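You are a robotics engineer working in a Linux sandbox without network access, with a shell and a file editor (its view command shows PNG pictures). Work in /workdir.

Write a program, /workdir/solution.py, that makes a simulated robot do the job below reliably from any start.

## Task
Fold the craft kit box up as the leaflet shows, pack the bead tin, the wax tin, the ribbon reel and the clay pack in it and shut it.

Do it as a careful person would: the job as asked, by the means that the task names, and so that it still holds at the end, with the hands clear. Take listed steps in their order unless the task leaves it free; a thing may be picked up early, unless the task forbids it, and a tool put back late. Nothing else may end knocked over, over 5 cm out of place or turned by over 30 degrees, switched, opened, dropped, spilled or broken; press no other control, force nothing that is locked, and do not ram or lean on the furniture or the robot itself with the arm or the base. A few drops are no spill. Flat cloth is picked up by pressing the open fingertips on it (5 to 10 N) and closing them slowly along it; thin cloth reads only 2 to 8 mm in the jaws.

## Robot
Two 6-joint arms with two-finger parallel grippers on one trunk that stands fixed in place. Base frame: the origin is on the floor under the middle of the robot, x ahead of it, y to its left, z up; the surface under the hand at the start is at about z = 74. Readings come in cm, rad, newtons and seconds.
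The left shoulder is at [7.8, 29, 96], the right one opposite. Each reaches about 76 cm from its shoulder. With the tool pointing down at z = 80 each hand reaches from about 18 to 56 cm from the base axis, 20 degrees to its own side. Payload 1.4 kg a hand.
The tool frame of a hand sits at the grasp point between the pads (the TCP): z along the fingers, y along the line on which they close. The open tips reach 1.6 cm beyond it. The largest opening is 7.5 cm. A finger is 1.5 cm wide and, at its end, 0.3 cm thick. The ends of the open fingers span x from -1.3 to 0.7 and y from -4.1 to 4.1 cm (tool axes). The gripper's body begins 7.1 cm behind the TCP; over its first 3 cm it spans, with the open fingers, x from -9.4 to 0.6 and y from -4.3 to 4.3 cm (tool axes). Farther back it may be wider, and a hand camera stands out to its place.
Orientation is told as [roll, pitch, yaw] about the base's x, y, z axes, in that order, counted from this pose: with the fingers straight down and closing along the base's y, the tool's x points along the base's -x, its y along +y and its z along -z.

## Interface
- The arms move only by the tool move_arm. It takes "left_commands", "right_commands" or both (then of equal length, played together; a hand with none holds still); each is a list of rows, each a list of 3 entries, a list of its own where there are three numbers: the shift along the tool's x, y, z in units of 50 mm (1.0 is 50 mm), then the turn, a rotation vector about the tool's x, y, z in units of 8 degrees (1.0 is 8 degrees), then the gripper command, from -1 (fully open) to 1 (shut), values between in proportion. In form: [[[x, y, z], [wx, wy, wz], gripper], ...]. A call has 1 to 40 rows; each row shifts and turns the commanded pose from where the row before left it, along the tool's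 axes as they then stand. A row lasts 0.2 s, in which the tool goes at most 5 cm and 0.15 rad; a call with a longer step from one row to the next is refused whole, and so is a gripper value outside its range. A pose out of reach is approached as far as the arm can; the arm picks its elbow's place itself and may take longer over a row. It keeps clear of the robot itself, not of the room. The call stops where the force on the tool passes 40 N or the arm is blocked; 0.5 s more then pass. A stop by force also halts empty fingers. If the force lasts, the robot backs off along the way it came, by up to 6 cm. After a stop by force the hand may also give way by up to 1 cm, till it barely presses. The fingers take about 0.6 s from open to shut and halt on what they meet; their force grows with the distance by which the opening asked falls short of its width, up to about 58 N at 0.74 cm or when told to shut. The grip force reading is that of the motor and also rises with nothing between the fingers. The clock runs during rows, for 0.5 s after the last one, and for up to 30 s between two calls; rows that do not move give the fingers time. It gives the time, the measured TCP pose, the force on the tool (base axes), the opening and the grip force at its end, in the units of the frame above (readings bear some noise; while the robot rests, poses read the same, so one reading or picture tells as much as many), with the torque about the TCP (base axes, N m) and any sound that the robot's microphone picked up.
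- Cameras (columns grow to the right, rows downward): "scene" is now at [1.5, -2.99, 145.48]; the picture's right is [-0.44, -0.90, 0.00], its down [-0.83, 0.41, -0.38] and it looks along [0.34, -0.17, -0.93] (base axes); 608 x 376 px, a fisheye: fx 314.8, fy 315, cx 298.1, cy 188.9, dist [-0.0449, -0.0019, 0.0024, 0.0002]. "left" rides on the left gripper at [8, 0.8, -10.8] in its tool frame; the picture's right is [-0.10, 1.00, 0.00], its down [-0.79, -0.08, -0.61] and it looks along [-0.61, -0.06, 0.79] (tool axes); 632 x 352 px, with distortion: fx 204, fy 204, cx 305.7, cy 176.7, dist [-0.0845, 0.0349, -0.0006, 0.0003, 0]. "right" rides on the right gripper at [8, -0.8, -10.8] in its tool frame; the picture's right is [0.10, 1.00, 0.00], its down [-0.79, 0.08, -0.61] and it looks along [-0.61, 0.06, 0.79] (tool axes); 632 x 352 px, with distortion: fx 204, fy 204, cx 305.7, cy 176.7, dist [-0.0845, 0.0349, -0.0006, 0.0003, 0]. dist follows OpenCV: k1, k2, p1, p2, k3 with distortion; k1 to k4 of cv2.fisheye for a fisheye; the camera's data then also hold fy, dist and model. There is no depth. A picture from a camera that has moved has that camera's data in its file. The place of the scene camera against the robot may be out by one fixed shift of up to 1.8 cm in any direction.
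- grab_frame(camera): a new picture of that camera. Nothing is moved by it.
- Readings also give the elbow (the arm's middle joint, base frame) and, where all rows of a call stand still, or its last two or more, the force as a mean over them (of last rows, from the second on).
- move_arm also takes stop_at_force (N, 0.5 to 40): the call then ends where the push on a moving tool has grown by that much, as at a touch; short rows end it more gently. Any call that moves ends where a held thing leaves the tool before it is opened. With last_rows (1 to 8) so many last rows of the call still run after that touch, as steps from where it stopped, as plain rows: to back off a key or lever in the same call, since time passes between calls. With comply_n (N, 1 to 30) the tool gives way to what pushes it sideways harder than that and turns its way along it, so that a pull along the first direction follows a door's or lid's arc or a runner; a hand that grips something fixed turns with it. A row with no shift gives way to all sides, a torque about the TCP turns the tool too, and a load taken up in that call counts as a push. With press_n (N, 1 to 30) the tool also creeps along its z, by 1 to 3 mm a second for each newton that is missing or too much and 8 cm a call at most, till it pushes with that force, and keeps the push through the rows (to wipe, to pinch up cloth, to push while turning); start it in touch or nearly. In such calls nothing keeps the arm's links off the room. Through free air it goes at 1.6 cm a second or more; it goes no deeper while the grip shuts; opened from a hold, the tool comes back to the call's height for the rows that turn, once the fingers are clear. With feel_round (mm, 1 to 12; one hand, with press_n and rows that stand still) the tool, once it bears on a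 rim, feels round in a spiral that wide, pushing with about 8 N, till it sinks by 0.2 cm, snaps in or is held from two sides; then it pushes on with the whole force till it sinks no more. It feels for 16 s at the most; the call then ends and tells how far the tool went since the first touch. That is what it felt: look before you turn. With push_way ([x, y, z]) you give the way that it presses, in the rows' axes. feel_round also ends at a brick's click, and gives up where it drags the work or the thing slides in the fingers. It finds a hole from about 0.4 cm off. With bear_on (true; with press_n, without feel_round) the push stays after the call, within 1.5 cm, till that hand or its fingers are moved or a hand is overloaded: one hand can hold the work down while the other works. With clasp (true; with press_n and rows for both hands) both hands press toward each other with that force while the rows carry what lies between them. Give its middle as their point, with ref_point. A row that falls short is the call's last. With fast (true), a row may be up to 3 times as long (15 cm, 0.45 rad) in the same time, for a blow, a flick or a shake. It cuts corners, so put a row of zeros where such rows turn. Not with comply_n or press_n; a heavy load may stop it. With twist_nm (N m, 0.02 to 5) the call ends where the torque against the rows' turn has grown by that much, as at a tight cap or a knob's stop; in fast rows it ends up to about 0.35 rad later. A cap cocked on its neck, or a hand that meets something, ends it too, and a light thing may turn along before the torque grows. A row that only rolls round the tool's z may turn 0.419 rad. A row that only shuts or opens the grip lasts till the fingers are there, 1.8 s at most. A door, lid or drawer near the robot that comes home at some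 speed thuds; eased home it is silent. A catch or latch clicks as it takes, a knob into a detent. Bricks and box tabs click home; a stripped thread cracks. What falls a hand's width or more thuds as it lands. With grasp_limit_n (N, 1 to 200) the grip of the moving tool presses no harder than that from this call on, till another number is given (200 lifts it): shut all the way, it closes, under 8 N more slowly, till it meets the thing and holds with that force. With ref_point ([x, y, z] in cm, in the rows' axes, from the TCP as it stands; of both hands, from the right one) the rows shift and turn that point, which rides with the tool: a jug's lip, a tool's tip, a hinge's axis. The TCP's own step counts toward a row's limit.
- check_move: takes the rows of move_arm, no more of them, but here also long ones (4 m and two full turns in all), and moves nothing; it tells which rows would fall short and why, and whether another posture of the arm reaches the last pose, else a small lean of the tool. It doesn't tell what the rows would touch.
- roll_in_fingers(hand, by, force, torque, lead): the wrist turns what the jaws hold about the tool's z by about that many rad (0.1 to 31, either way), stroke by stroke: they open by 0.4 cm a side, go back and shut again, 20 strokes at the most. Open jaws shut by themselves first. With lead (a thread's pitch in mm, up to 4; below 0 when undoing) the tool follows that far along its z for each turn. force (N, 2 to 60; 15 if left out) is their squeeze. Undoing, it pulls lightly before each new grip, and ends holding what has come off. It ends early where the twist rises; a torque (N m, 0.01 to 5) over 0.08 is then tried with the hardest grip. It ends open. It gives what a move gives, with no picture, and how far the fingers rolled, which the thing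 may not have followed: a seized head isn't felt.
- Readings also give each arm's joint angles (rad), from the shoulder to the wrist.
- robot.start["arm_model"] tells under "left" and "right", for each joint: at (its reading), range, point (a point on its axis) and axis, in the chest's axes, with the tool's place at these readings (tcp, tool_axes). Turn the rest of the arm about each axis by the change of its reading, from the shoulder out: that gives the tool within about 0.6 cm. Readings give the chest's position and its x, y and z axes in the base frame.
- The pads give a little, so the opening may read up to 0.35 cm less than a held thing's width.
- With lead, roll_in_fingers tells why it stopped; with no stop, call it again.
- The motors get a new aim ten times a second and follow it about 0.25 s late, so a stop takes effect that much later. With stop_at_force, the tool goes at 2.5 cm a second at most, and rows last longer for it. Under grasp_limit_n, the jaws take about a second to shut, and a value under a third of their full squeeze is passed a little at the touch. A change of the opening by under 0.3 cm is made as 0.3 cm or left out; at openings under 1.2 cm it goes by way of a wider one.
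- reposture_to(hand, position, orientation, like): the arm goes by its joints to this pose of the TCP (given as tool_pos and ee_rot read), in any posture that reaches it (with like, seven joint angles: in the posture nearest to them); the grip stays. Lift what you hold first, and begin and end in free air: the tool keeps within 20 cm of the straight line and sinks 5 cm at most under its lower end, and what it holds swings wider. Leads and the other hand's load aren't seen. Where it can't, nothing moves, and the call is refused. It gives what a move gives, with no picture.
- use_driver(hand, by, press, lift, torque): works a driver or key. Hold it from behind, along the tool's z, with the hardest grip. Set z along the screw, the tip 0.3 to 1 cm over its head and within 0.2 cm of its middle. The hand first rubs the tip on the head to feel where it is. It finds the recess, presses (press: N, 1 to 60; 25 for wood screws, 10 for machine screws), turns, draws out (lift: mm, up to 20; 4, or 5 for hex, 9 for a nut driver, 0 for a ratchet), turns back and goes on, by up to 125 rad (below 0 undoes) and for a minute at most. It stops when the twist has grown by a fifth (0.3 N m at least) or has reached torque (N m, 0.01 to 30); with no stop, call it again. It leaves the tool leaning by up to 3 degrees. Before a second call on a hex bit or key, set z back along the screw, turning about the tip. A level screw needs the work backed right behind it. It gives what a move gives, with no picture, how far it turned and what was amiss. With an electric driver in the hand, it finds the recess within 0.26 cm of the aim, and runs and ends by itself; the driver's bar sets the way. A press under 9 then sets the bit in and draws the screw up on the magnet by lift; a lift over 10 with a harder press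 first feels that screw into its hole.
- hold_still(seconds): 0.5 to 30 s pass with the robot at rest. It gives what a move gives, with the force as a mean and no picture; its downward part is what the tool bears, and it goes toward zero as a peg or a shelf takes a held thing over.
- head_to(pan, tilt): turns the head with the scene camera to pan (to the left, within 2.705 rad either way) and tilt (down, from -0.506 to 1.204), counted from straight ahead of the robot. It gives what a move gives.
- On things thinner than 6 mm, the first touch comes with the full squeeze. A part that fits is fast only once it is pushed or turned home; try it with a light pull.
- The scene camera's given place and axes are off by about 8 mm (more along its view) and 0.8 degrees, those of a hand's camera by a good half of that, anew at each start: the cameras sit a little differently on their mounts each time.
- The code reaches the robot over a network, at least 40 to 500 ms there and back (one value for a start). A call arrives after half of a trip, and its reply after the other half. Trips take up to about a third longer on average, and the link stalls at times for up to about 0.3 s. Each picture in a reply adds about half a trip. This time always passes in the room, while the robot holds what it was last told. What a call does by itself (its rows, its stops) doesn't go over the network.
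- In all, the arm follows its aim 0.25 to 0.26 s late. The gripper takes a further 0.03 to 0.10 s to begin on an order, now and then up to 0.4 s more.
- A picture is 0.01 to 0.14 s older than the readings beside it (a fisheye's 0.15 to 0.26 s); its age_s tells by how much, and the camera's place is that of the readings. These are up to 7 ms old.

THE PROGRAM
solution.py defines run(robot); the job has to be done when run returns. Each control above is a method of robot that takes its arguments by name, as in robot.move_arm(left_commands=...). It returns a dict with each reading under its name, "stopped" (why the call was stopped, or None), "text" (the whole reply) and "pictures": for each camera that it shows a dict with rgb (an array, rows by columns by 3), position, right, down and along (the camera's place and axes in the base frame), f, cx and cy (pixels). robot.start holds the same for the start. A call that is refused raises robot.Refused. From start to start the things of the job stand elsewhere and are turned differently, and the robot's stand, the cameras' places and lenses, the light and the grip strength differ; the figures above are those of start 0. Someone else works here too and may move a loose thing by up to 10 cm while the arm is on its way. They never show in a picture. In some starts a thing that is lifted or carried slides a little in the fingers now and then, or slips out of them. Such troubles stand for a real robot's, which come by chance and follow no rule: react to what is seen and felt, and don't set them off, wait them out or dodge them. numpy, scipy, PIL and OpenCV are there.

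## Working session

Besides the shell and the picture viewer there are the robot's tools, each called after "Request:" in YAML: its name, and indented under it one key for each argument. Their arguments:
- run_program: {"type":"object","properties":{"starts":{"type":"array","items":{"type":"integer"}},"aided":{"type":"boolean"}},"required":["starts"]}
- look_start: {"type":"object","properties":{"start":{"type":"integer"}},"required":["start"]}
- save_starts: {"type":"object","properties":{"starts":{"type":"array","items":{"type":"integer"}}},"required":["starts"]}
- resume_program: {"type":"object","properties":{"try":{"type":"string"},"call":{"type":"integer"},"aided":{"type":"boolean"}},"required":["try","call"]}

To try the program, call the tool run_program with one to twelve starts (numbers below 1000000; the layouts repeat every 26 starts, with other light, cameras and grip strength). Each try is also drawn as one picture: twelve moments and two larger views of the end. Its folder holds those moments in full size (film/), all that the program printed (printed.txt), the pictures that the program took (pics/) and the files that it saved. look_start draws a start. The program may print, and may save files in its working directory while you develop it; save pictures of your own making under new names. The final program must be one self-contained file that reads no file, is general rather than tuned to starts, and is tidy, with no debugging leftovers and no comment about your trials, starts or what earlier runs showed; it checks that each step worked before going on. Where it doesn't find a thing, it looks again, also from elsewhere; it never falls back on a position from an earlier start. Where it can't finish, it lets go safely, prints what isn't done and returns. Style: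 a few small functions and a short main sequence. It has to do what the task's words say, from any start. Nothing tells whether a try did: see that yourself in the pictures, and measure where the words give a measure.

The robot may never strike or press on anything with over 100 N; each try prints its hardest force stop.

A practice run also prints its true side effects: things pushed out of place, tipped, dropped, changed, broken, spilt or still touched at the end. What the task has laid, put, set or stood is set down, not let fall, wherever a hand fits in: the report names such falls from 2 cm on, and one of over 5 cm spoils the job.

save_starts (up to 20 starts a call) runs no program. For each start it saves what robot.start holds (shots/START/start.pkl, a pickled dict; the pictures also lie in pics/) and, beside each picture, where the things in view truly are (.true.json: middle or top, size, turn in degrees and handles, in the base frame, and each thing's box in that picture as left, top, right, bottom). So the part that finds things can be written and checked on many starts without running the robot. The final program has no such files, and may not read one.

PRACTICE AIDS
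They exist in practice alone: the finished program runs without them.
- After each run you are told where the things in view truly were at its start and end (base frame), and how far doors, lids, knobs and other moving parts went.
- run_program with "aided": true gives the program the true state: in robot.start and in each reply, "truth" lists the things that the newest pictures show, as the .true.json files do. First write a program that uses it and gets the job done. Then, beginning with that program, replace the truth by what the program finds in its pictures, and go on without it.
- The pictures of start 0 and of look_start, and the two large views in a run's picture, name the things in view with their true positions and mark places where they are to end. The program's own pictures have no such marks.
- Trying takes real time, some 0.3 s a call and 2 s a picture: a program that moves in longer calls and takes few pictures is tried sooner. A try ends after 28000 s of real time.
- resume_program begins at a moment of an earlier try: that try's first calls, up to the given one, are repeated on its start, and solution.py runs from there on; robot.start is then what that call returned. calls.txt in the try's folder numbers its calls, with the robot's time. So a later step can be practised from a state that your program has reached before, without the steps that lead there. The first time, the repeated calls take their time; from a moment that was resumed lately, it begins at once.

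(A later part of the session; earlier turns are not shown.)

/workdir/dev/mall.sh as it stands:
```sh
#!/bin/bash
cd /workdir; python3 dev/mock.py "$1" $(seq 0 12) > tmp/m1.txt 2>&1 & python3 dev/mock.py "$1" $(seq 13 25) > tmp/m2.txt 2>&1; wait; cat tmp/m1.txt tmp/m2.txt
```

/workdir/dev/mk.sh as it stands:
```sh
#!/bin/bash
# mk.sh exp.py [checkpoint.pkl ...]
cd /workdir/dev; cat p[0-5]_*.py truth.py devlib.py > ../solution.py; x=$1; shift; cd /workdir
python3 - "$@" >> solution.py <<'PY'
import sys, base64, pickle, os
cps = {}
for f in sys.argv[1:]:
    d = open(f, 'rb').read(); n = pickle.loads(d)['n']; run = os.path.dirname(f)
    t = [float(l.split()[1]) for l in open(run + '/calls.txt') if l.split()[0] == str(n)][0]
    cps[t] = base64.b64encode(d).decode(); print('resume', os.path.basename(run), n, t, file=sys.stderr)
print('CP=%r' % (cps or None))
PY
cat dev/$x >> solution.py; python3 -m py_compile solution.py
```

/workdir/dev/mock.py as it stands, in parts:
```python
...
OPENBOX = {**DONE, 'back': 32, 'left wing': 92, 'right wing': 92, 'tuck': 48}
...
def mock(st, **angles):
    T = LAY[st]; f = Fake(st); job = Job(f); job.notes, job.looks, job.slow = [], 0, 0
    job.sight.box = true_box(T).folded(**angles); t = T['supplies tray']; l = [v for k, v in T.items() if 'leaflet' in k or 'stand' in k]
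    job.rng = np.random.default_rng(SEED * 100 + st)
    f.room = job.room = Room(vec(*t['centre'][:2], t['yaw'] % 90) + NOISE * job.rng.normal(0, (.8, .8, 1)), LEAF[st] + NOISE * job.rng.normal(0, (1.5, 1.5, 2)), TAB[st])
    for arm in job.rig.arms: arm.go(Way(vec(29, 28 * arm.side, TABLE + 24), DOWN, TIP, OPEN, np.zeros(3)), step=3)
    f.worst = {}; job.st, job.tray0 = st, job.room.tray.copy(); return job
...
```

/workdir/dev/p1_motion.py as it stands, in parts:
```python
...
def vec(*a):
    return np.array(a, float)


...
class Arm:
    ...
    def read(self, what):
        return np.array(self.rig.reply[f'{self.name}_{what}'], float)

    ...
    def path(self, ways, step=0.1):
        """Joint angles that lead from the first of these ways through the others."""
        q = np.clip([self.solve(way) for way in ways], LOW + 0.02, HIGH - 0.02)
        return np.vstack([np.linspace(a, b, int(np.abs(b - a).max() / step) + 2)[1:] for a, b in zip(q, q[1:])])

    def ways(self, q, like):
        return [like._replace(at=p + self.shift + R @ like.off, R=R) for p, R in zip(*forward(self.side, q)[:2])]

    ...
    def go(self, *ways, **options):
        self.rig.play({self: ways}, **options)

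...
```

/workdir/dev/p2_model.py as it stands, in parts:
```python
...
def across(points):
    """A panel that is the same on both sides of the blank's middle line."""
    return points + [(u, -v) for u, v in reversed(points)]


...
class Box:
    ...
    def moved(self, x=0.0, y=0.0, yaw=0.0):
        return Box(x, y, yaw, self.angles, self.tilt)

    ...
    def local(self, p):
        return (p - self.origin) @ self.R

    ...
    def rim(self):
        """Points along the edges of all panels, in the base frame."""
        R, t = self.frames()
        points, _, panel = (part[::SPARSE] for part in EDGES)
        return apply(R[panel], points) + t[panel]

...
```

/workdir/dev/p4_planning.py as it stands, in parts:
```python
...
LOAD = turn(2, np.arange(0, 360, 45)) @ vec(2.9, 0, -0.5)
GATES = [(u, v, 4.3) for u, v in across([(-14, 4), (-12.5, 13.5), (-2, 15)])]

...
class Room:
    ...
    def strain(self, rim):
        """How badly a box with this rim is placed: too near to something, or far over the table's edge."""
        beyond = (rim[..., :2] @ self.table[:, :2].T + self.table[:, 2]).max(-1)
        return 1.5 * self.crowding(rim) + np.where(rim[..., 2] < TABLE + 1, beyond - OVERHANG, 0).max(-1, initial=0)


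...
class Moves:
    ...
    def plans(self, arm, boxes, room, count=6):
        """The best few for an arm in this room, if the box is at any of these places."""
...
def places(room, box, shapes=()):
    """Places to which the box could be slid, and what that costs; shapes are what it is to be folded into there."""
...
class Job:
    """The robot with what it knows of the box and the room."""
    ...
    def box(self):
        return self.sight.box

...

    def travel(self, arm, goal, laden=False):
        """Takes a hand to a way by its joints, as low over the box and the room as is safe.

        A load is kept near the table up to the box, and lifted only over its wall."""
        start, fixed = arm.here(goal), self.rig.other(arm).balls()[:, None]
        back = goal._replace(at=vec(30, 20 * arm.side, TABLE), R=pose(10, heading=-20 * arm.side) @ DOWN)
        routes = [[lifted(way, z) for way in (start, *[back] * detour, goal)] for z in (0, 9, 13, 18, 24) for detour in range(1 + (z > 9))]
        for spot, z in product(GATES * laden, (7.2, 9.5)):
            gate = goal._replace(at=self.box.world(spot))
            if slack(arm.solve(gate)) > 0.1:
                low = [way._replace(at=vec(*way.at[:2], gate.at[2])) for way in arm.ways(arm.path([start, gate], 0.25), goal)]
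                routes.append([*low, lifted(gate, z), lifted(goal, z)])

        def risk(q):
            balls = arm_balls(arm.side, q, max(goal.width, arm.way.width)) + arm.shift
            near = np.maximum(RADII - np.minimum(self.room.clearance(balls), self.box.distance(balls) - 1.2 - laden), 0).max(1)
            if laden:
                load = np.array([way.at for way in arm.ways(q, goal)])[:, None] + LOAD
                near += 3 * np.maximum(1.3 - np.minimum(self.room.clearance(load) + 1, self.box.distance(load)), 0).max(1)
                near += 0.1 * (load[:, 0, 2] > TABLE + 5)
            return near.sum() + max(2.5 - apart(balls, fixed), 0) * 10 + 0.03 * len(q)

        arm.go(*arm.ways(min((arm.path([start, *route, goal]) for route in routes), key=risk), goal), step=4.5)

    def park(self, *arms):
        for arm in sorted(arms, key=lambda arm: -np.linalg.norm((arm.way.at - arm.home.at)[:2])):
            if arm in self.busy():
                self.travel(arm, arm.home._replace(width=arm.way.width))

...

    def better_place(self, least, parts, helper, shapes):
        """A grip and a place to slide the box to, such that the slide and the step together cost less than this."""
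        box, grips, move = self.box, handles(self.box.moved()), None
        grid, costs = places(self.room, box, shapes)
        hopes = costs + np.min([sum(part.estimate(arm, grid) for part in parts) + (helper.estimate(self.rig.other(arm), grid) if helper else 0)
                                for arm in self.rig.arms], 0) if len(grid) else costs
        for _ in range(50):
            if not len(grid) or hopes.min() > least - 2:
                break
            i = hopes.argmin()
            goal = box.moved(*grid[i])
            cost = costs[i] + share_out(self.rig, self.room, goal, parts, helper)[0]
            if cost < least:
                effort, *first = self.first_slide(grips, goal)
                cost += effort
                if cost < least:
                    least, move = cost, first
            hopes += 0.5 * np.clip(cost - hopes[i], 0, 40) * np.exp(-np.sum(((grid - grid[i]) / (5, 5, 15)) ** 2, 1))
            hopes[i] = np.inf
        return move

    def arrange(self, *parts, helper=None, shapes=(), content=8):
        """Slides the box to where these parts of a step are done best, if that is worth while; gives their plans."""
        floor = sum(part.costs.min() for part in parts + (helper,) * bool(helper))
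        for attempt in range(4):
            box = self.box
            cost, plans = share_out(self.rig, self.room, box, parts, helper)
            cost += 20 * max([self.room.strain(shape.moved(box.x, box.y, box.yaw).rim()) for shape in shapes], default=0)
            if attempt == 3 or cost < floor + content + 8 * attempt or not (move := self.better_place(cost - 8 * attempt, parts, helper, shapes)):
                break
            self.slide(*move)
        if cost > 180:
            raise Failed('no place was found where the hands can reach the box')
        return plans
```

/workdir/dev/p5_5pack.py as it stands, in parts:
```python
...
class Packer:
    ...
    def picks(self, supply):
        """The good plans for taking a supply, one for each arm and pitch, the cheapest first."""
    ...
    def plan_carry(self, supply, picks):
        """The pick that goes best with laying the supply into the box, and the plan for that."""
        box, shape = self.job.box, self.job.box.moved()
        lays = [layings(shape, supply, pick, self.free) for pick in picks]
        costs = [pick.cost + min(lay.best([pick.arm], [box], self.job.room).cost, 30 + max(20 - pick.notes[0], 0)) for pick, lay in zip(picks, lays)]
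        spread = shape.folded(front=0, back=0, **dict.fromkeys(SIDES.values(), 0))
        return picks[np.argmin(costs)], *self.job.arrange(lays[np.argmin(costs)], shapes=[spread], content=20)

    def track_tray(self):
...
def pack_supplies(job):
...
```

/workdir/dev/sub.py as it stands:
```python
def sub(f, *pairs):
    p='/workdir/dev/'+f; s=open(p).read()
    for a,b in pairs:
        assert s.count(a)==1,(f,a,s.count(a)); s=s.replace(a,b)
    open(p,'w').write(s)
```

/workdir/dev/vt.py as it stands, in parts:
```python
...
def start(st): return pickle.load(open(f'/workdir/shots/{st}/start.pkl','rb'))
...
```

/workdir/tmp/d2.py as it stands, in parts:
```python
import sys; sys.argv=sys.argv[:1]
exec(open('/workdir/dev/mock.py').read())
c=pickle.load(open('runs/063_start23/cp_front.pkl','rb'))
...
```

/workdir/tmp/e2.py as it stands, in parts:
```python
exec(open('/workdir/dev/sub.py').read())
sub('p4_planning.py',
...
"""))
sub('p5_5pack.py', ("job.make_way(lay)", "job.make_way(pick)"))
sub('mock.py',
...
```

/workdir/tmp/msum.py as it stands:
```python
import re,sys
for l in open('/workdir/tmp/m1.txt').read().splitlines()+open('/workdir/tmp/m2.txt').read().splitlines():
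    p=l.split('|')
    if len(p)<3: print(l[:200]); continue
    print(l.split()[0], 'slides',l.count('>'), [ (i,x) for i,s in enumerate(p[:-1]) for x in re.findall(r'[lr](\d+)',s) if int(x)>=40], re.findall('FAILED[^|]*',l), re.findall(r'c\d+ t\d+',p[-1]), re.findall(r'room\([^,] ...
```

```bash
cd /workdir; cat > tmp/d3.py <<'E'
import sys; sts=list(map(int,sys.argv[1:])); sys.argv=sys.argv[:1]
exec(open('/workdir/dev/mock.py').read())
import inspect
src=open('/workdir/dev/p4_planning.py').read()
i=src.index('    def travel'); j=src.index('    def park')
t=src[i:j].replace("        arm.go(*arm.ways(min(", """        if laden:
            rs=[risk(arm.path([start,*r,goal])) for r in routes]; print(arm.name[0],'box',np.round([self.box.x,self.box.y,self.box.yaw]),'from',self.box.local(start.at).round(),'std',np.round(rs[:8],1),'gates',[(tuple(self.box.local(r[-2].at)[:2].round().astype(int).tolist()),round(float(x),1)) for r,x in list(zip(routes,rs))[8::2]])
        arm.go(*arm.ways(min(""")
exec('class J2:\n'+t); Job.travel=J2.travel
P={25:(37,13,-82),7:(36,15,-70),17:(37,15,-63),11:(36,11,-77),4:(31,19,-91)}
for st in sts:
    job=mock(st,**OPENBOX); job.sight.box=job.box.moved(*P[st]); pack_supplies(job); print(st,job.notes)
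E
python3 tmp/d3.py 25 17 4
```

```text
r box [31. 15. -2.] from [  5. -34.   4.] std [16.1  2.6  5.8  6.2  4.8  5.   5.7  5.7] gates [((-14, 4), 90.2), ((-2, -15), 2.2), ((-12, -14), 66.3), ((-14, -4), 66.3)]
l box [31. 15. -2.] from [  1. -25.   5.] std [14.5  1.9  2.2  3.5  2.8  4.1  3.5  5. ] gates [((-14, 4), 115.0), ((-12, 14), 82.6), ((-2, 15), 62.7), ((-2, -15), 1.2), ((-12, -14), 56.1), ((-14, -4), 78.4)]
r box [31. 15. -2.] from [ 14. -30.   5.] std [10.7  2.9 10.2 11.4 20.5 21.7 18.9 20.2] gates [((-14, 4), 67.6), ((-2, -15), 1.6), ((-12, -14), 62.3), ((-14, -4), 63.6)]
l box [31. 15. -2.] from [  9. -21.   5.] std [21.9  1.9  2.2  4.1  2.9  4.7  3.7  5.5] gates [((-14, 4), 146.5), ((-2, 15), 66.1), ((-2, -15), 18.7), ((-14, -4), 119.4)]
25 ['>l0(31,15,-2)', 'r2', 'r:r0/10', 'hi11/47^8', 'l7', 'c:l2/20', 'hi7/25^8', 'r7', 'b:r2/20', 'hi9/35^8', 'l5', 'w:l2/20', 'hi15/26^11']
r box [ 37  15 -63] from [ 36. -12.   5.] std [36.5 19.3 16.   5.1  2.8  5.1  2.8  5.2] gates [((-2, -15), 44.8), ((-12, -13), 134.5)]
r box [ 37  15 -63] from [48. -9.  5.] std [47.2 26.5 16.7  4.2 11.4  4.7  4.4  4.8] gates [((-2, -15), 71.0), ((-12, -13), 116.8)]
r box [ 37  15 -63] from [41. -4.  5.] std [27.9 15.3  6.6  3.8 15.4 17.5  3.4  5.5] gates [((-2, -15), 73.1), ((-12, -13), 115.1), ((-14, -4), 99.5)]
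r box [ 37  15 -63] from [ 42. -17.   5.] std [27.7 32.3 31.5 26.  26.2 27.9 25.2 26.8] gates [((-2, -15), 104.3), ((-12, -13), 158.4)]
17 ['r9', 'c:r2/20', 'hi22/33^19', 'r10', 'b:r2/20', 'hi34/44^15', 'r11', 'w:r2/20', 'hi32/41^25', 'r20', 'r:r5/30', 'hi31/41^25']
r box [ 34.  21. -31.] from [ 23. -28.   4.] std [20.1  7.4  2.5  3.8  2.9  4.2  3.2  4.6] gates [((-2, -15), 2.0), ((-13, -14), 57.8), ((-14, -4), 45.1)]
l box [ 34.  21. -31.] from [ 14. -29.   5.] std [18.6  1.9  2.2  2.9  2.8  3.4  4.1  4.7] gates [((-14, 4), 58.9), ((-12, 13), 61.5), ((-2, 15), 50.6), ((-2, -15), 27.9), ((-13, -14), 103.5)]
l box [ 34.  21. -31.] from [ 21. -18.   5.] std [39.5 15.7  2.5  2.9  3.4  3.8  3.8  4.2] gates [((-14, 4), 97.9), ((-12, 13), 79.0), ((-2, 15), 58.8), ((-2, -15), 55.4), ((-13, -14), 119.0)]
l box [ 34.  21. -31.] from [ 12. -20.   5.] std [23.8  2.   2.4  2.5  2.9  3.   3.5  3.8] gates [((-14, 4), 56.7), ((-12, 13), 65.4), ((-2, 15), 64.5), ((-2, -15), 20.1), ((-13, -14), 85.1), ((-14, -4), 95.3)]
4 ['>l0(34,21,-31)', 'r19', 'r:r0/10', 'hi15/37^9', 'l14', 'c:l14/20', 'hi15/26^11', 'l0', 'b:l2/20', 'hi20/31^15', 'l0', 'w:l0/10', 'hi16/26^10']
```

```bash
cd /workdir; cat > tmp/e3.py <<'E'
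exec(open('/workdir/dev/sub.py').read())
sub('p4_planning.py',
("across([(-14, 4), (-12.5, 13.5), (-2, 15)])", "across([(-14, 4), (-2, 14.5), (-1, 18.5)])"),
("""    def better_place(self, least, parts, helper, shapes):""", """    def better_place(self, least, parts, helper, shapes, toll):"""),
("""        grid, costs = places(self.room, box, shapes)
""", """        grid, costs = places(self.room, box, shapes)
        costs += toll(grid)
"""),
("""    def arrange(self, *parts, helper=None, shapes=(), content=8):
        \"\"\"Slides the box to where these parts of a step are done best, if that is worth while; gives their plans.\"\"\"
""", """    def arrange(self, *parts, helper=None, shapes=(), toll=lambda places: 0, content=8):
        \"\"\"Slides the box to where these parts of a step are done best, if that is worth while; gives their plans.\"\"\"
"""),
("""            cost += 20 * max([self.room.strain(shape.moved(box.x, box.y, box.yaw).rim()) for shape in shapes], default=0)
            if attempt == 3 or cost < floor + content + 8 * attempt or not (move := self.better_place(cost - 8 * attempt, parts, helper, shapes)):
""", """            place = vec(box.x, box.y, box.yaw)
            cost += toll(place) + 20 * max([self.room.strain(shape.moved(*place).rim()) for shape in shapes], default=0)
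            least = cost - 8 * attempt
            if attempt == 3 or least < floor + content or not (move := self.better_place(least, parts, helper, shapes, toll)):
"""))
sub('p5_5pack.py',
("""        return picks[np.argmin(costs)], *self.job.arrange(lays[np.argmin(costs)], shapes=[spread], content=20)
""", """        return picks[np.argmin(costs)], *self.job.arrange(lays[np.argmin(costs)], shapes=[spread], toll=self.lid_in_the_way, content=20)

    def lid_in_the_way(self, places):
        \"\"\"The cost of having to carry the supplies high over the open lid.\"\"\"
        x, y, _ = np.moveaxis(self.job.room.tray - places, -1, 0)
        return np.interp(np.cos(np.arctan2(y, x) - np.radians(places[..., 2])), (0.4, 0.7), (0, 28))
"""))
E
python3 tmp/e3.py; time SEED=2 dev/mall.sh "$(cat tmp/whole.txt)" >/dev/null; python3 tmp/msum.py | awk '/FAIL|\(/'; cat tmp/m1.txt tmp/m2.txt | awk -F'|' '{split($1,a," "); print a[1], $7, "|", $8}' | sed -E 's/ [a-z]:[lr][0-9]+\/-?[0-9]+//g; s/ [lr][0-9]+ / /g' | cut -c1-150
```

```text
3 slides 15 [] [] ['c299 t919'] ["room(-3.77, 'work',"]
4 slides 8 [(1, '45')] [] ['c264 t814'] []
6 slides 13 [] [] ['c289 t884'] ["room(-2.22, 'work',"]
13 slides 9 [(3, '48')] [] ['c271 t839'] []
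19 slides 10 [(3, '50')] [] ['c273 t831'] ["room(-2.32, 'work',"]
20 slides 14 [(6, '79')] [] ['c293 t896'] ["room(-3.17, 'work',"]
22 slides 11 [(3, '50')] [] ['c277 t837'] []
23 slides 16 [(1, '48'), (2, '47'), (3, '113'), (4, '46'), (4, '52')] [] ['c300 t925'] ["room(-3.0, 'slide',"]
0  hi9/33^9 hi10/36^9 >l0(37,12,7) hi10/30^8 hi16/28^15  |  >r3(31,9,94) r0+l0 
1  >l14(34,12,42) hi5/23^9 hi16/28^11 hi21/37^9 hi6/25^9  |  >l0(37,6,80) r0+l1 
2  >r0(55,0,-217) hi10/47^9 hi11/36^9 >r2(52,0,-187) hi7/27^9 hi8/24^9  |  >r1(40,0,-238) r2+l2 
3  >l0(34,9,32) hi7/36^9 hi24/35^11 hi7/33^9 hi6/25^9  |  >l0(37,12,83) r0+l2 
4  >l4(43,21,-32) hi22/32^10 hi7/33^8 hi7/47^8 hi18/30^15  |  >l0(37,18,-101) l6+r8 
5  >l3(40,21,-8) hi17/28^11 hi11/31^9 hi19/31^12 hi12/31^9  |  >l0(37,12,-89) l2+r2 
6  >l0(37,33,14) hi8/36^9 hi17/39^9 hi8/35^8 DRAW >l0(34,18,60) hi4/23^9  |  >l0(34,18,89) r0+l0 
7  >r0(49,9,125) hi6/23^9 hi6/39^9 hi5/28^9 >r0(37,6,106) hi11/29^9  |  r0+l0 
8  hi17/28^11 >l2(49,12,172) hi9/32^9 hi15/26^11 >l2(40,3,122) hi5/35^9  |  r2+l0 
9  >l0(31,18,-7) hi8/28^9 hi12/47^8 hi26/36^11 hi25/37^18  |  >l0(37,15,-78) l0+r2 
10  >l0(37,18,-15) hi11/30^9 hi14/25^11 hi20/31^12 hi23/35^16  |  >l0(37,12,-76) l0+r2 
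11  >l3(37,24,-21) hi8/45^8 hi19/30^12 hi26/37^11 hi34/45^10  |  >l2(31,15,-91) l10+r2 
12  >l0(31,15,-17) hi12/36^9 hi18/30^11 hi12/34^8 hi30/41^11  |  >r0(46,3,-76) l4+r13 
13  >l2(37,6,0) hi10/44^8 hi11/64^8 hi12/41^8 hi10/39^8  |  >l0(37,6,-91) l6+r0 
14  >l0(37,9,110) hi5/25^9 hi8/35^9 hi7/30^9 DRAW >l0(37,12,65) >l0(37,12,56) hi19/30^12  |  >l0(37,6,75) r0+l1 
15  hi18/30^11 >l2(46,15,165) hi16/26^11 hi7/36^9 DRAW >l2(34,6,76) hi8/23^9  |  r2+l0 
16  hi7/25^9 >l4(34,9,74) hi7/30^9 hi9/43^8 hi9/29^8  |  r3+l0 
17  >l0(43,15,-18) hi11/33^9 hi12/35^9 >r0(40,12,-8) hi20/30^11 hi12/39^9  |  >l0(34,9,-85) l0+r0 
18  >l3(43,15,0) hi7/21^8 hi9/31^9 hi5/31^9 hi5/26^9  |  >l0(37,12,-89) l3+r2 
19  >l2(58,18,147) hi7/25^9 >l2(43,15,107) hi8/35^8 hi8/35^9 hi15/25^9  |  r4+l0 
20  >l0(52,27,192) hi7/27^9 hi6/21^9 >l0(40,9,113) hi6/35^9 DRAW DRAW DRAW DRAW >l0(40,18,64) hi33/49^9  |  >l0(37,0,94) r0+l0 
21  >l6(37,21,17) hi10/27^9 hi6/41^9 hi7/32^9 hi11/23^11  |  >l0(37,9,76) r2+l0 
22  >l2(37,12,-5) hi11/42^8 hi26/37^10 hi21/32^10 hi19/31^12  |  >l4(34,12,-84) l6+r0 
23  >r2(46,12,-192) hi11/35^9 hi30/41^10 hi7/39^9 hi8/41^9  |  >r0(43,9,-224) r6+l2 
24  >l0(43,21,-25) hi17/28^11 hi7/37^9 hi7/32^8 hi23/35^16  |  >l0(37,12,-75) l0+r2 
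25  >l0(34,24,-14) hi21/32^10 hi22/34^17 hi9/35^8 hi21/33^16  |  >l0(37,12,-78) l0+r2 
real	9m19.091s
user	17m2.180s
sys	0m33.767s
```

```bash
cd /workdir; bash dev/mk.sh x3.py
```

```text
(no output)
```

Request:
run_program:
  starts: [17,20,23,45,28,29,31,32,33,34,36,38]
  aided: true

```text
start 17: the program ran to its end; ended at 1513 s after 617 calls; force stops 0; side effects: none; picture: runs/064_start17/film.png
truly, at the start (base frame, cm): craft kit box middle [40.3, 11.7, 74.1], turned -82.0 degrees; bead tin middle [51.0, -32.5, 75.3], turned 83.0 degrees; craft kit box inside top [40.4, 11.8, 74.3], turned -82.0 degrees; wax tin middle [52.2, -23.0, 75.3], turned 83.0 degrees; ribbon reel middle [41.5, -31.4, 75.3], turned 83.0 degrees; clay pack middle [42.7, -21.8, 75.3], turned 83.0 degrees; craft kit box wall top middle [27.6, 9.9, 74.1], turned to -0.0 degrees (shut 90.0, open 0.0); craft kit box inner wall middle [24.9, 9.5, 74.1], turned to -0.0 degrees (shut 90.0, open 0.0); craft kit box front wall middle [30.3, 10.3, 74.1], turned to -0.0 degrees (shut 90.0, open 0.0); craft kit box right front ear middle [31.8, -0.7, 74.1], turned to -0.0 degrees (shut 90.0, open 0.0); supplies tray middle [46.9, -27.2, 74.5], turned 83.0 degrees; craft kit box right side middle [41.9, 0.8, 74.1], turned to 0.0 degrees (shut 90.0, open 0.0); craft kit box left front ear middle [28.5, 21.2, 74.1], turned to -0.0 degrees (shut 90.0, open 0.0); craft kit box left side middle [38.7, 22.7, 74.1], turned to 0.0 degrees (shut 90.0, open 0.0); craft kit box back wall middle [50.2, 13.2, 74.1], turned to -0.0 degrees (shut 90.0, open 0.0); craft kit box right back ear middle [51.8, 2.3, 74.1], turned to 0.0 degrees (shut 90.0, open 0.0)
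truly, at the end (base frame, cm): craft kit box middle [41.5, 8.5, 74.1], turned -177.0 degrees; craft kit box wall top middle [41.1, 15.8, 79.0], turned to 83.2 degrees (shut 90.0, open 0.0); craft kit box front wall middle [41.1, 16.2, 76.6], turned to 89.4 degrees (shut 90.0, open 0.0); craft kit box inner wall middle [41.1, 15.5, 76.7], turned to 95.9 degrees (shut 90.0, open 0.0); craft kit box lid flap middle [41.1, 15.0, 76.6], turned to 85.7 degrees (shut 90.0, open 0.0); craft kit box right side middle [32.8, 8.1, 76.6], turned to 89.7 degrees (shut 90.0, open 0.0); craft kit box right lid wing middle [33.4, 7.7, 76.9], turned to 92.5 degrees (shut 90.0, open 0.0); supplies tray middle [46.9, -27.2, 74.5], turned 83.0 degrees; craft kit box lid middle [41.5, 7.8, 78.8], turned to 94.0 degrees (shut 90.0, open 0.0); craft kit box right back ear middle [35.9, 0.9, 76.6], turned to 89.9 degrees (shut 90.0, open 0.0); craft kit box left side middle [50.1, 8.9, 76.6], turned to 89.7 degrees (shut 90.0, open 0.0); craft kit box back wall middle [41.8, 0.7, 76.6], turned to 87.5 degrees (shut 90.0, open 0.0)
truly, parts that move: craft kit box wall top turns from 90 (shut) to 0 (open) degrees: -0 at the start, -0.1 to 84.3 on the way, 83.2 at the end; craft kit box inner wall turns from 90 (shut) to 0 (open) degrees: -0 at the start, -0 to 110.2 on the way, 95.9 at the end; craft kit box front wall turns from 90 (shut) to 0 (open) degrees: -0 at the start, -0.1 to 90.8 on the way, 89.4 at the end; craft kit box right front ear turns from 90 (shut) to 0 (open) degrees: -0 at the start, -18.3 to 161.3 on the way, 89.6 at the end; craft kit box right side turns from 90 (shut) to 0 (open) degrees: 0 at the start, 0 to 143.7 on the way, 89.7 at the end; craft kit box left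 front ear turns from 90 (shut) to 0 (open) degrees: -0 at the start, -13.7 to 160.8 on the way, 89.6 at the end; craft kit box left side turns from 90 (shut) to 0 (open) degrees: 0 at the start, 0 to 141.6 on the way, 89.7 at the end; craft kit box back wall turns from 90 (shut) to 0 (open) degrees: -0 at the start, -1.1 to 90.5 on the way, 87.5 at the end

start 20: the program ran to its end; ended at 1255 s after 567 calls; force stops 2, the hardest at 46 N; side effects: none; picture: runs/064_start20/film.png
truly, at the start (base frame, cm): craft kit box middle [39.7, 16.0, 74.1], turned -31.0 degrees; bead tin middle [58.8, -4.1, 75.3], turned -17.0 degrees; craft kit box inside top [39.7, 16.2, 74.3], turned -31.0 degrees; wax tin middle [68.0, -6.9, 75.3], turned -17.0 degrees; ribbon reel middle [61.6, 5.1, 75.3], turned -17.0 degrees; clay pack middle [70.8, 2.2, 75.3], turned -17.0 degrees; craft kit box left side middle [30.1, 21.7, 74.1], turned to 0.0 degrees (shut 90.0, open 0.0); craft kit box left back ear middle [35.3, 30.3, 74.1], turned to 0.0 degrees (shut 90.0, open 0.0); craft kit box back wall middle [44.8, 24.7, 74.1], turned to -0.0 degrees (shut 90.0, open 0.0); craft kit box left front ear middle [24.9, 12.9, 74.1], turned to -0.0 degrees (shut 90.0, open 0.0); craft kit box inner wall middle [31.7, 2.7, 74.1], turned to 0.0 degrees (shut 90.0, open 0.0); craft kit box front wall middle [34.5, 7.4, 74.1], turned to -0.0 degrees (shut 90.0, open 0.0); craft kit box left lid wing middle [41.3, 38.3, 74.1], turned to 0.0 degrees (shut 90.0, open 0.0); craft kit box lid middle [49.7, 32.9, 74.1], turned to 0.0 degrees (shut 90.0, open 0.0); craft kit box wall top middle [33.1, 5.0, 74.1], turned to -0.0 degrees (shut 90.0, open 0.0); craft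 kit box right side middle [49.2, 10.3, 74.1], turned to 0.0 degrees (shut 90.0, open 0.0)
truly, at the end (base frame, cm): craft kit box middle [33.7, 2.9, 74.1], turned -13.0 degrees; craft kit box inside top [33.8, 3.0, 74.3], turned -13.0 degrees; craft kit box left back ear middle [29.6, 11.4, 76.6], turned to 89.4 degrees (shut 90.0, open 0.0); craft kit box back wall middle [35.5, 10.4, 76.6], turned to 87.5 degrees (shut 90.0, open 0.0); craft kit box wall top middle [32.1, -4.3, 79.0], turned to 87.8 degrees (shut 90.0, open 0.0); craft kit box left lid wing middle [25.9, 5.1, 76.9], turned to 92.7 degrees (shut 90.0, open 0.0); craft kit box lid middle [33.9, 3.6, 78.8], turned to 93.9 degrees (shut 90.0, open 0.0); craft kit box front wall middle [32.0, -4.6, 76.6], turned to 89.4 degrees (shut 90.0, open 0.0); craft kit box left side middle [25.3, 4.8, 76.6], turned to 89.7 degrees (shut 90.0, open 0.0); craft kit box inner wall middle [32.2, -3.9, 76.6], turned to 91.4 degrees (shut 90.0, open 0.0); craft kit box lid flap middle [32.3, -3.5, 76.6], turned to 85.8 degrees (shut 90.0, open 0.0); box folding leaflet middle [19.3, 57.7, 87.3], turned -59.0 degrees; craft kit box right side middle [42.2, 0.9, 76.6], turned to 89.7 degrees (shut 90.0, open 0.0)
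truly, parts that move: craft kit box left side turns from 90 (shut) to 0 (open) degrees: 0 at the start, 0 to 147.9 on the way, 89.7 at the end; craft kit box left back ear turns from 90 (shut) to 0 (open) degrees: 0 at the start, -26.3 to 168.2 on the way, 89.4 at the end; craft kit box back wall turns from 90 (shut) to 0 (open) degrees: -0 at the start, -0.1 to 90.5 on the way, 87.5 at the end; craft kit box left front ear turns from 90 (shut) to 0 (open) degrees: -0 at the start, -26.1 to 169.7 on the way, 89.6 at the end; craft kit box inner wall turns from 90 (shut) to 0 (open) degrees: 0 at the start, 0 to 103.8 on the way, 91.4 at the end; craft kit box front wall turns from 90 (shut) to 0 (open) degrees: -0 at the start, -0 to 90.7 on the way, 89.4 at the end; craft kit box left lid wing turns from 90 (shut) to 0 (open) degrees: 0 at the start, 0 to 150.4 on the way, 92.7 at the end; craft kit box lid turns from 90 (shut) to 0 (open) degrees: 0 at the start, -1.6 to 95.1 on the way, 93.9 at the end

start 23: the program ran to its end; ended at 1534 s after 676 calls; force stops 1, the hardest at 40 N; side effects: none; picture: runs/064_start23/film.png
truly, at the start (base frame, cm): craft kit box middle [31.6, 20.5, 74.1], turned -103.0 degrees; bead tin middle [32.0, -12.4, 75.3], turned -74.0 degrees; craft kit box inside top [31.7, 20.5, 74.3], turned -103.0 degrees; wax tin middle [34.6, -21.7, 75.3], turned -74.0 degrees; ribbon reel middle [41.2, -9.8, 75.3], turned -74.0 degrees; clay pack middle [43.8, -19.1, 75.3], turned -74.0 degrees; craft kit box right side middle [29.1, 9.7, 74.1], turned to 0.0 degrees (shut 90.0, open 0.0); craft kit box right front ear middle [19.1, 12.0, 74.1], turned to -0.0 degrees (shut 90.0, open 0.0); craft kit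 box right back ear middle [38.9, 7.5, 74.1], turned to 0.0 degrees (shut 90.0, open 0.0); craft kit box front wall middle [21.8, 22.8, 74.1], turned to -0.0 degrees (shut 90.0, open 0.0); craft kit box wall top middle [19.1, 23.4, 74.1], turned to -0.0 degrees (shut 90.0, open 0.0); craft kit box back wall middle [41.4, 18.3, 74.1], turned to -0.0 degrees (shut 90.0, open 0.0); craft kit box inner wall middle [16.5, 24.0, 74.1], turned to -0.0 degrees (shut 90.0, open 0.0); craft kit box right lid wing middle [48.8, 6.3, 74.1], turned to 0.0 degrees (shut 90.0, open 0.0); craft kit box left side middle [34.0, 31.3, 74.1], turned to 0.0 degrees (shut 90.0, open 0.0); craft kit box left front ear middle [24.1, 33.6, 74.1], turned to -0.0 degrees (shut 90.0, open 0.0)
truly, at the end (base frame, cm): craft kit box middle [36.9, 10.2, 74.1], turned -166.0 degrees; craft kit box inside top [36.9, 10.0, 74.3], turned -166.0 degrees; craft kit box wall top middle [35.1, 17.3, 79.0], turned to 86.1 degrees (shut 90.0, open 0.0); craft kit box front wall middle [35.0, 17.6, 76.6], turned to 89.5 degrees (shut 90.0, open 0.0); craft kit box inner wall middle [35.1, 17.0, 76.6], turned to 94.1 degrees (shut 90.0, open 0.0); craft kit box lid flap middle [35.3, 16.5, 76.3], turned to 83.4 degrees (shut 90.0, open 0.0); craft kit box lid middle [37.0, 9.5, 78.6], turned to 95.1 degrees (shut 90.0, open 0.0); supplies tray middle [37.9, -15.8, 74.5], turned -74.0 degrees; craft kit box right side middle [28.5, 8.0, 76.6], turned to 89.7 degrees (shut 90.0, open 0.0); craft kit box right lid wing middle [29.2, 7.7, 76.8], turned to 94.8 degrees (shut 90.0, open 0.0); craft kit box left side middle [45.3, 12.3, 76.6], turned to 89.7 degrees (shut 90.0, open 0.0); craft kit box right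 back ear middle [32.9, 1.6, 76.6], turned to 89.4 degrees (shut 90.0, open 0.0); craft kit box back wall middle [38.8, 2.6, 76.6], turned to 87.6 degrees (shut 90.0, open 0.0); box folding leaflet middle [54.9, 56.1, 87.3], turned -95.0 degrees
truly, parts that move: craft kit box right side turns from 90 (shut) to 0 (open) degrees: 0 at the start, 0 to 144.9 on the way, 89.7 at the end; craft kit box right front ear turns from 90 (shut) to 0 (open) degrees: -0 at the start, -18.3 to 166.9 on the way, 89.6 at the end; craft kit box right back ear turns from 90 (shut) to 0 (open) degrees: 0 at the start, -18.4 to 158.5 on the way, 89.4 at the end; craft kit box front wall turns from 90 (shut) to 0 (open) degrees: -0 at the start, -0.2 to 90.7 on the way, 89.5 at the end; craft kit box wall top turns from 90 (shut) to 0 (open) degrees: -0 at the start, -0.1 to 96.3 on the way, 86.1 at the end; craft kit box back wall turns from 90 (shut) to 0 (open) degrees: -0 at the start, -1.1 to 90.6 on the way, 87.6 at the end; craft kit box inner wall turns from 90 (shut) to 0 (open) degrees: -0 at the start, -0 to 106.4 on the way, 94.1 at the end; craft kit box right lid wing turns from 90 (shut) to 0 (open) degrees: 0 at the start, 0 to 157.7 on the way, 94.8 at the end

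start 45: the program ran to its end; ended at 1309 s after 615 calls; force stops 0; side effects: none; picture: runs/064_start45/film.png
truly, at the start (base frame, cm): craft kit box middle [48.0, 21.5, 74.1], turned -92.0 degrees; bead tin middle [47.6, -12.5, 75.3], turned -31.0 degrees; craft kit box inside top [48.2, 21.5, 74.3], turned -92.0 degrees; wax tin middle [55.8, -17.3, 75.3], turned -31.0 degrees; ribbon reel middle [52.4, -4.2, 75.3], turned -31.0 degrees; clay pack middle [60.7, -9.1, 75.3], turned -31.0 degrees; craft kit box wall top middle [35.2, 22.1, 74.1], turned to -0.0 degrees (shut 90.0, open 0.0); craft kit box inner wall middle [32.5, 22.2, 74.1], turned to 0.0 degrees (shut 90.0, open 0.0); craft kit box front wall middle [37.9, 21.9, 74.1], turned to -0.0 degrees (shut 90.0, open 0.0); craft kit box right front ear middle [37.3, 10.9, 74.1], turned to -0.0 degrees (shut 90.0, open 0.0); craft kit box left front ear middle [38.2, 33.0, 74.1], turned to -0.0 degrees (shut 90.0, open 0.0); craft kit box right side middle [47.5, 10.5, 74.1], turned to 0.0 degrees (shut 90.0, open 0.0); craft kit box left side middle [48.5, 32.6, 74.1], turned to 0.0 degrees (shut 90.0, open 0.0); craft kit box back wall middle [58.1, 21.1, 74.1], turned to -0.0 degrees (shut 90.0, open 0.0); craft kit box right back ear middle [57.6, 10.1, 74.1], turned to 0.0 degrees (shut 90.0, open 0.0); craft kit box left back ear middle [58.5, 32.1, 74.1], turned to 0.0 degrees (shut 90.0, open 0.0)
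truly, at the end (base frame, cm): craft kit box inside top [42.7, 13.0, 74.3], turned 27.0 degrees; craft kit box back wall middle [39.2, 19.7, 76.6], turned to 87.5 degrees (shut 90.0, open 0.0); craft kit box lid middle [42.5, 13.4, 78.6], turned to 95.1 degrees (shut 90.0, open 0.0); craft kit box left lid wing middle [35.3, 9.5, 76.8], turned to 92.9 degrees (shut 90.0, open 0.0); craft kit box left side middle [35.1, 8.9, 76.6], turned to 89.7 degrees (shut 90.0, open 0.0); craft kit box right lid wing middle [49.9, 17.0, 76.8], turned to 87.8 degrees (shut 90.0, open 0.0); craft kit box right side middle [50.5, 16.8, 76.6], turned to 89.7 degrees (shut 90.0, open 0.0); craft kit box wall top middle [46.1, 6.3, 79.0], turned to 85.7 degrees (shut 90.0, open 0.0); craft kit box inner wall middle [46.0, 6.6, 76.6], turned to 93.5 degrees (shut 90.0, open 0.0); craft kit box front wall middle [46.3, 6.0, 76.6], turned to 89.4 degrees (shut 90.0, open 0.0); supplies tray middle [54.2, -10.7, 74.5], turned -31.0 degrees
truly, parts that move: craft kit box wall top turns from 90 (shut) to 0 (open) degrees: -0 at the start, -0.1 to 95.3 on the way, 85.7 at the end; craft kit box inner wall turns from 90 (shut) to 0 (open) degrees: 0 at the start, 0 to 119.3 on the way, 93.5 at the end; craft kit box front wall turns from 90 (shut) to 0 (open) degrees: -0 at the start, -0.2 to 90.7 on the way, 89.4 at the end; craft kit box right front ear turns from 90 (shut) to 0 (open) degrees: -0 at the start, -15.2 to 161.3 on the way, 89.8 at the end; craft kit box left front ear turns from 90 (shut) to 0 (open) degrees: -0 at the start, -12.7 to 164.3 on the way, 89.6 at the end; craft kit box right side turns from 90 (shut) to 0 (open) degrees: 0 at the start, 0 to 142.6 on the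 way, 89.7 at the end; craft kit box left side turns from 90 (shut) to 0 (open) degrees: 0 at the start, 0 to 142.1 on the way, 89.7 at the end; craft kit box back wall turns from 90 (shut) to 0 (open) degrees: -0 at the start, -0.9 to 90.6 on the way, 87.5 at the end

start 28: the program ran to its end; ended at 1295 s after 609 calls; force stops 1, the hardest at 40 N; side effects: none; picture: runs/064_start28/film.png
truly, at the start (base frame, cm): craft kit box middle [34.9, 14.2, 74.1], turned -109.0 degrees; bead tin middle [44.4, -21.1, 75.3], turned -105.0 degrees; craft kit box inside top [35.1, 14.1, 74.3], turned -109.0 degrees; wax tin middle [41.9, -30.4, 75.3], turned -105.0 degrees; ribbon reel middle [53.7, -23.6, 75.3], turned -105.0 degrees; clay pack middle [51.2, -32.9, 75.3], turned -105.0 degrees; craft kit box right side middle [31.3, 3.7, 74.1], turned to 0.0 degrees (shut 90.0, open 0.0); craft kit box right front ear middle [21.6, 7.1, 74.1], turned to -0.0 degrees (shut 90.0, open 0.0); craft kit box front wall middle [25.4, 17.5, 74.1], turned to -0.0 degrees (shut 90.0, open 0.0); craft kit box wall top middle [22.8, 18.4, 74.1], turned to -0.0 degrees (shut 90.0, open 0.0); craft kit box right back ear middle [40.7, 0.4, 74.1], turned to 0.0 degrees (shut 90.0, open 0.0); craft kit box inner wall middle [20.3, 19.3, 74.1], turned to 0.0 degrees (shut 90.0, open 0.0); craft kit box back wall middle [44.4, 10.8, 74.1], turned to -0.0 degrees (shut 90.0, open 0.0); craft kit box left side middle [38.6, 24.6, 74.1], turned to 0.0 degrees (shut 90.0, open 0.0); craft kit box left front ear middle [28.9, 28.0, 74.1], turned to -0.0 degrees (shut 90.0, open 0.0); craft kit box right lid wing middle [50.4, -1.9, 74.1], turned to 0.0 degrees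 (shut 90.0, open 0.0)
truly, at the end (base frame, cm): craft kit box middle [38.1, 0.9, 74.1], turned 178.0 degrees; craft kit box wall top middle [38.3, 8.2, 79.0], turned to 80.7 degrees (shut 90.0, open 0.0); craft kit box front wall middle [38.3, 8.6, 76.6], turned to 89.5 degrees (shut 90.0, open 0.0); supplies tray middle [47.8, -27.0, 74.5], turned -105.0 degrees; craft kit box right back ear middle [32.0, -6.3, 76.6], turned to 89.4 degrees (shut 90.0, open 0.0); craft kit box inner wall middle [38.3, 7.9, 76.7], turned to 98.3 degrees (shut 90.0, open 0.0); craft kit box lid flap middle [38.3, 7.4, 76.7], turned to 85.8 degrees (shut 90.0, open 0.0); craft kit box back wall middle [37.9, -6.9, 76.6], turned to 87.4 degrees (shut 90.0, open 0.0); craft kit box right side middle [29.5, 1.1, 76.6], turned to 89.7 degrees (shut 90.0, open 0.0); craft kit box right lid wing middle [29.9, 0.7, 76.9], turned to 89.6 degrees (shut 90.0, open 0.0); craft kit box lid middle [38.1, 0.2, 78.8], turned to 93.9 degrees (shut 90.0, open 0.0); box folding leaflet middle [51.3, 51.6, 87.3], turned -87.0 degrees; craft kit box left side middle [46.8, 0.7, 76.6], turned to 89.7 degrees (shut 90.0, open 0.0)
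truly, parts that move: craft kit box right side turns from 90 (shut) to 0 (open) degrees: 0 at the start, 0 to 143.6 on the way, 89.7 at the end; craft kit box right front ear turns from 90 (shut) to 0 (open) degrees: -0 at the start, -18.6 to 157.2 on the way, 89.6 at the end; craft kit box front wall turns from 90 (shut) to 0 (open) degrees: -0 at the start, -0.1 to 90.6 on the way, 89.5 at the end; craft kit box wall top turns from 90 (shut) to 0 (open) degrees: -0 at the start, -0 to 96.6 on the way, 80.7 at the end; craft kit box right back ear turns from 90 (shut) to 0 (open) degrees: 0 at the start, -18.6 to 166.9 on the way, 89.4 at the end; craft kit box inner wall turns from 90 (shut) to 0 (open) degrees: 0 at the start, 0 to 106.4 on the way, 98.3 at the end; craft kit box back wall turns from 90 (shut) to 0 (open) degrees: -0 at the start, -0.7 to 90.5 on the way, 87.4 at the end; craft kit box left side turns from 90 (shut) to 0 (open) degrees: 0 at the start, 0 to 142.3 on the way, 89.7 at the end

start 29: the program ran to its end; ended at 690 s after 337 calls; force stops 0; side effects: none; picture: runs/064_start29/film.png
truly, at the start (base frame, cm): craft kit box middle [29.7, 14.2, 74.1], turned -42.0 degrees; bead tin middle [65.9, -14.6, 75.3], turned 92.0 degrees; craft kit box inside top [29.8, 14.3, 74.3], turned -42.0 degrees; wax tin middle [65.6, -5.1, 75.3], turned 92.0 degrees; ribbon reel middle [56.3, -15.0, 75.3], turned 92.0 degrees; clay pack middle [56.0, -5.4, 75.3], turned 92.0 degrees; craft kit box right side middle [38.0, 6.9, 74.1], turned to 0.0 degrees (shut 90.0, open 0.0); craft kit box front wall middle [23.0, 6.7, 74.1], turned to -0.0 degrees (shut 90.0, open 0.0); craft kit box right front ear middle [31.1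, -0.8, 74.1], turned to -0.0 degrees (shut 90.0, open 0.0); craft kit box back wall middle [36.4, 21.8, 74.1], turned to -0.0 degrees (shut 90.0, open 0.0); craft kit box wall top middle [21.2, 4.6, 74.1], turned to -0.0 degrees (shut 90.0, open 0.0); craft kit box right back ear middle [44.6, 14.4, 74.1], turned to 0.0 degrees (shut 90.0, open 0.0); craft kit box left side middle [21.4, 21.6, 74.1], turned to 0.0 degrees (shut 90.0, open 0.0); craft kit box inner wall middle [19.4, 2.6, 74.1], turned to -0.0 degrees (shut 90.0, open 0.0); craft kit box left back ear middle [28.1, 29.0, 74.1], turned to 0.0 degrees (shut 90.0, open 0.0); craft kit box lid middle [42.7, 28.9, 74.1], turned to -0.0 degrees (shut 90.0, open 0.0)
truly, at the end (base frame, cm): craft kit box middle [42.6, 8.9, 74.2], turned -45.0 degrees; bead tin middle [65.9, -14.6, 75.3], turned 92.0 degrees; craft kit box inside top [42.8, 9.0, 74.3], turned -45.0 degrees; wax tin middle [65.6, -5.1, 75.3], turned 92.0 degrees; ribbon reel middle [56.3, -15.0, 75.3], turned 92.0 degrees; clay pack middle [56.0, -5.4, 75.3], turned 92.0 degrees; craft kit box left side middle [36.2, 15.3, 76.5], turned to 80.6 degrees (shut 90.0, open 0.0); craft kit box right front ear middle [42.8, -5.8, 75.7], turned to -3.1 degrees (shut 90.0, open 0.0); craft kit box wall top middle [33.6, -0.2, 74.2], turned to 0.0 degrees (shut 90.0, open 0.0); craft kit box front wall middle [35.5, 1.8, 74.1], turned to -0.0 degrees (shut 90.0, open 0.0); craft kit box left back ear middle [43.3, 18.6, 77.0], turned to 88.9 degrees (shut 90.0, open 0.0); craft kit box inner wall middle [31.7, -2.1, 74.2], turned to 0.6 degrees (shut 90.0, open 0.0); craft kit box left front ear middle [28.8, 8.2, 76.5], turned to -5.2 degrees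 (shut 90.0, open 0.0); craft kit box right side middle [50.0, 1.5, 75.8], turned to 43.3 degrees (shut 90.0, open 0.0); craft kit box back wall middle [49.8, 16.0, 74.2], turned to 0.0 degrees (shut 90.0, open 0.0); craft kit box left lid wing middle [49.6, 30.1, 74.2], turned to 0.1 degrees (shut 90.0, open 0.0)
truly, parts that move: craft kit box right side turns from 90 (shut) to 0 (open) degrees: 0 at the start, 0 to 143.4 on the way, 43.3 at the end; craft kit box front wall turns from 90 (shut) to 0 (open) degrees: -0 at the start, -0 to 0.2 on the way, -0 at the end; craft kit box right front ear turns from 90 (shut) to 0 (open) degrees: -0 at the start, -16.6 to -0 on the way, -3.1 at the end; craft kit box back wall turns from 90 (shut) to 0 (open) degrees: -0 at the start, -0.1 to 0.1 on the way, 0 at the end; craft kit box wall top turns from 90 (shut) to 0 (open) degrees: -0 at the start, -0.1 to -0 on the way, 0 at the end; craft kit box right back ear turns from 90 (shut) to 0 (open) degrees: 0 at the start, -16.6 to 0.1 on the way, -3.3 at the end; craft kit box left side turns from 90 (shut) to 0 (open) degrees: 0 at the start, 0 to 143.6 on the way, 80.6 at the end; craft kit box inner wall turns from 90 (shut) to 0 (open) degrees: -0 at the start, -0 to 0.7 on the way, 0.6 at the end

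start 31: the program ran to its end; ended at 1284 s after 589 calls; force stops 1, the hardest at 40 N; side effects: none; picture: runs/064_start31/film.png
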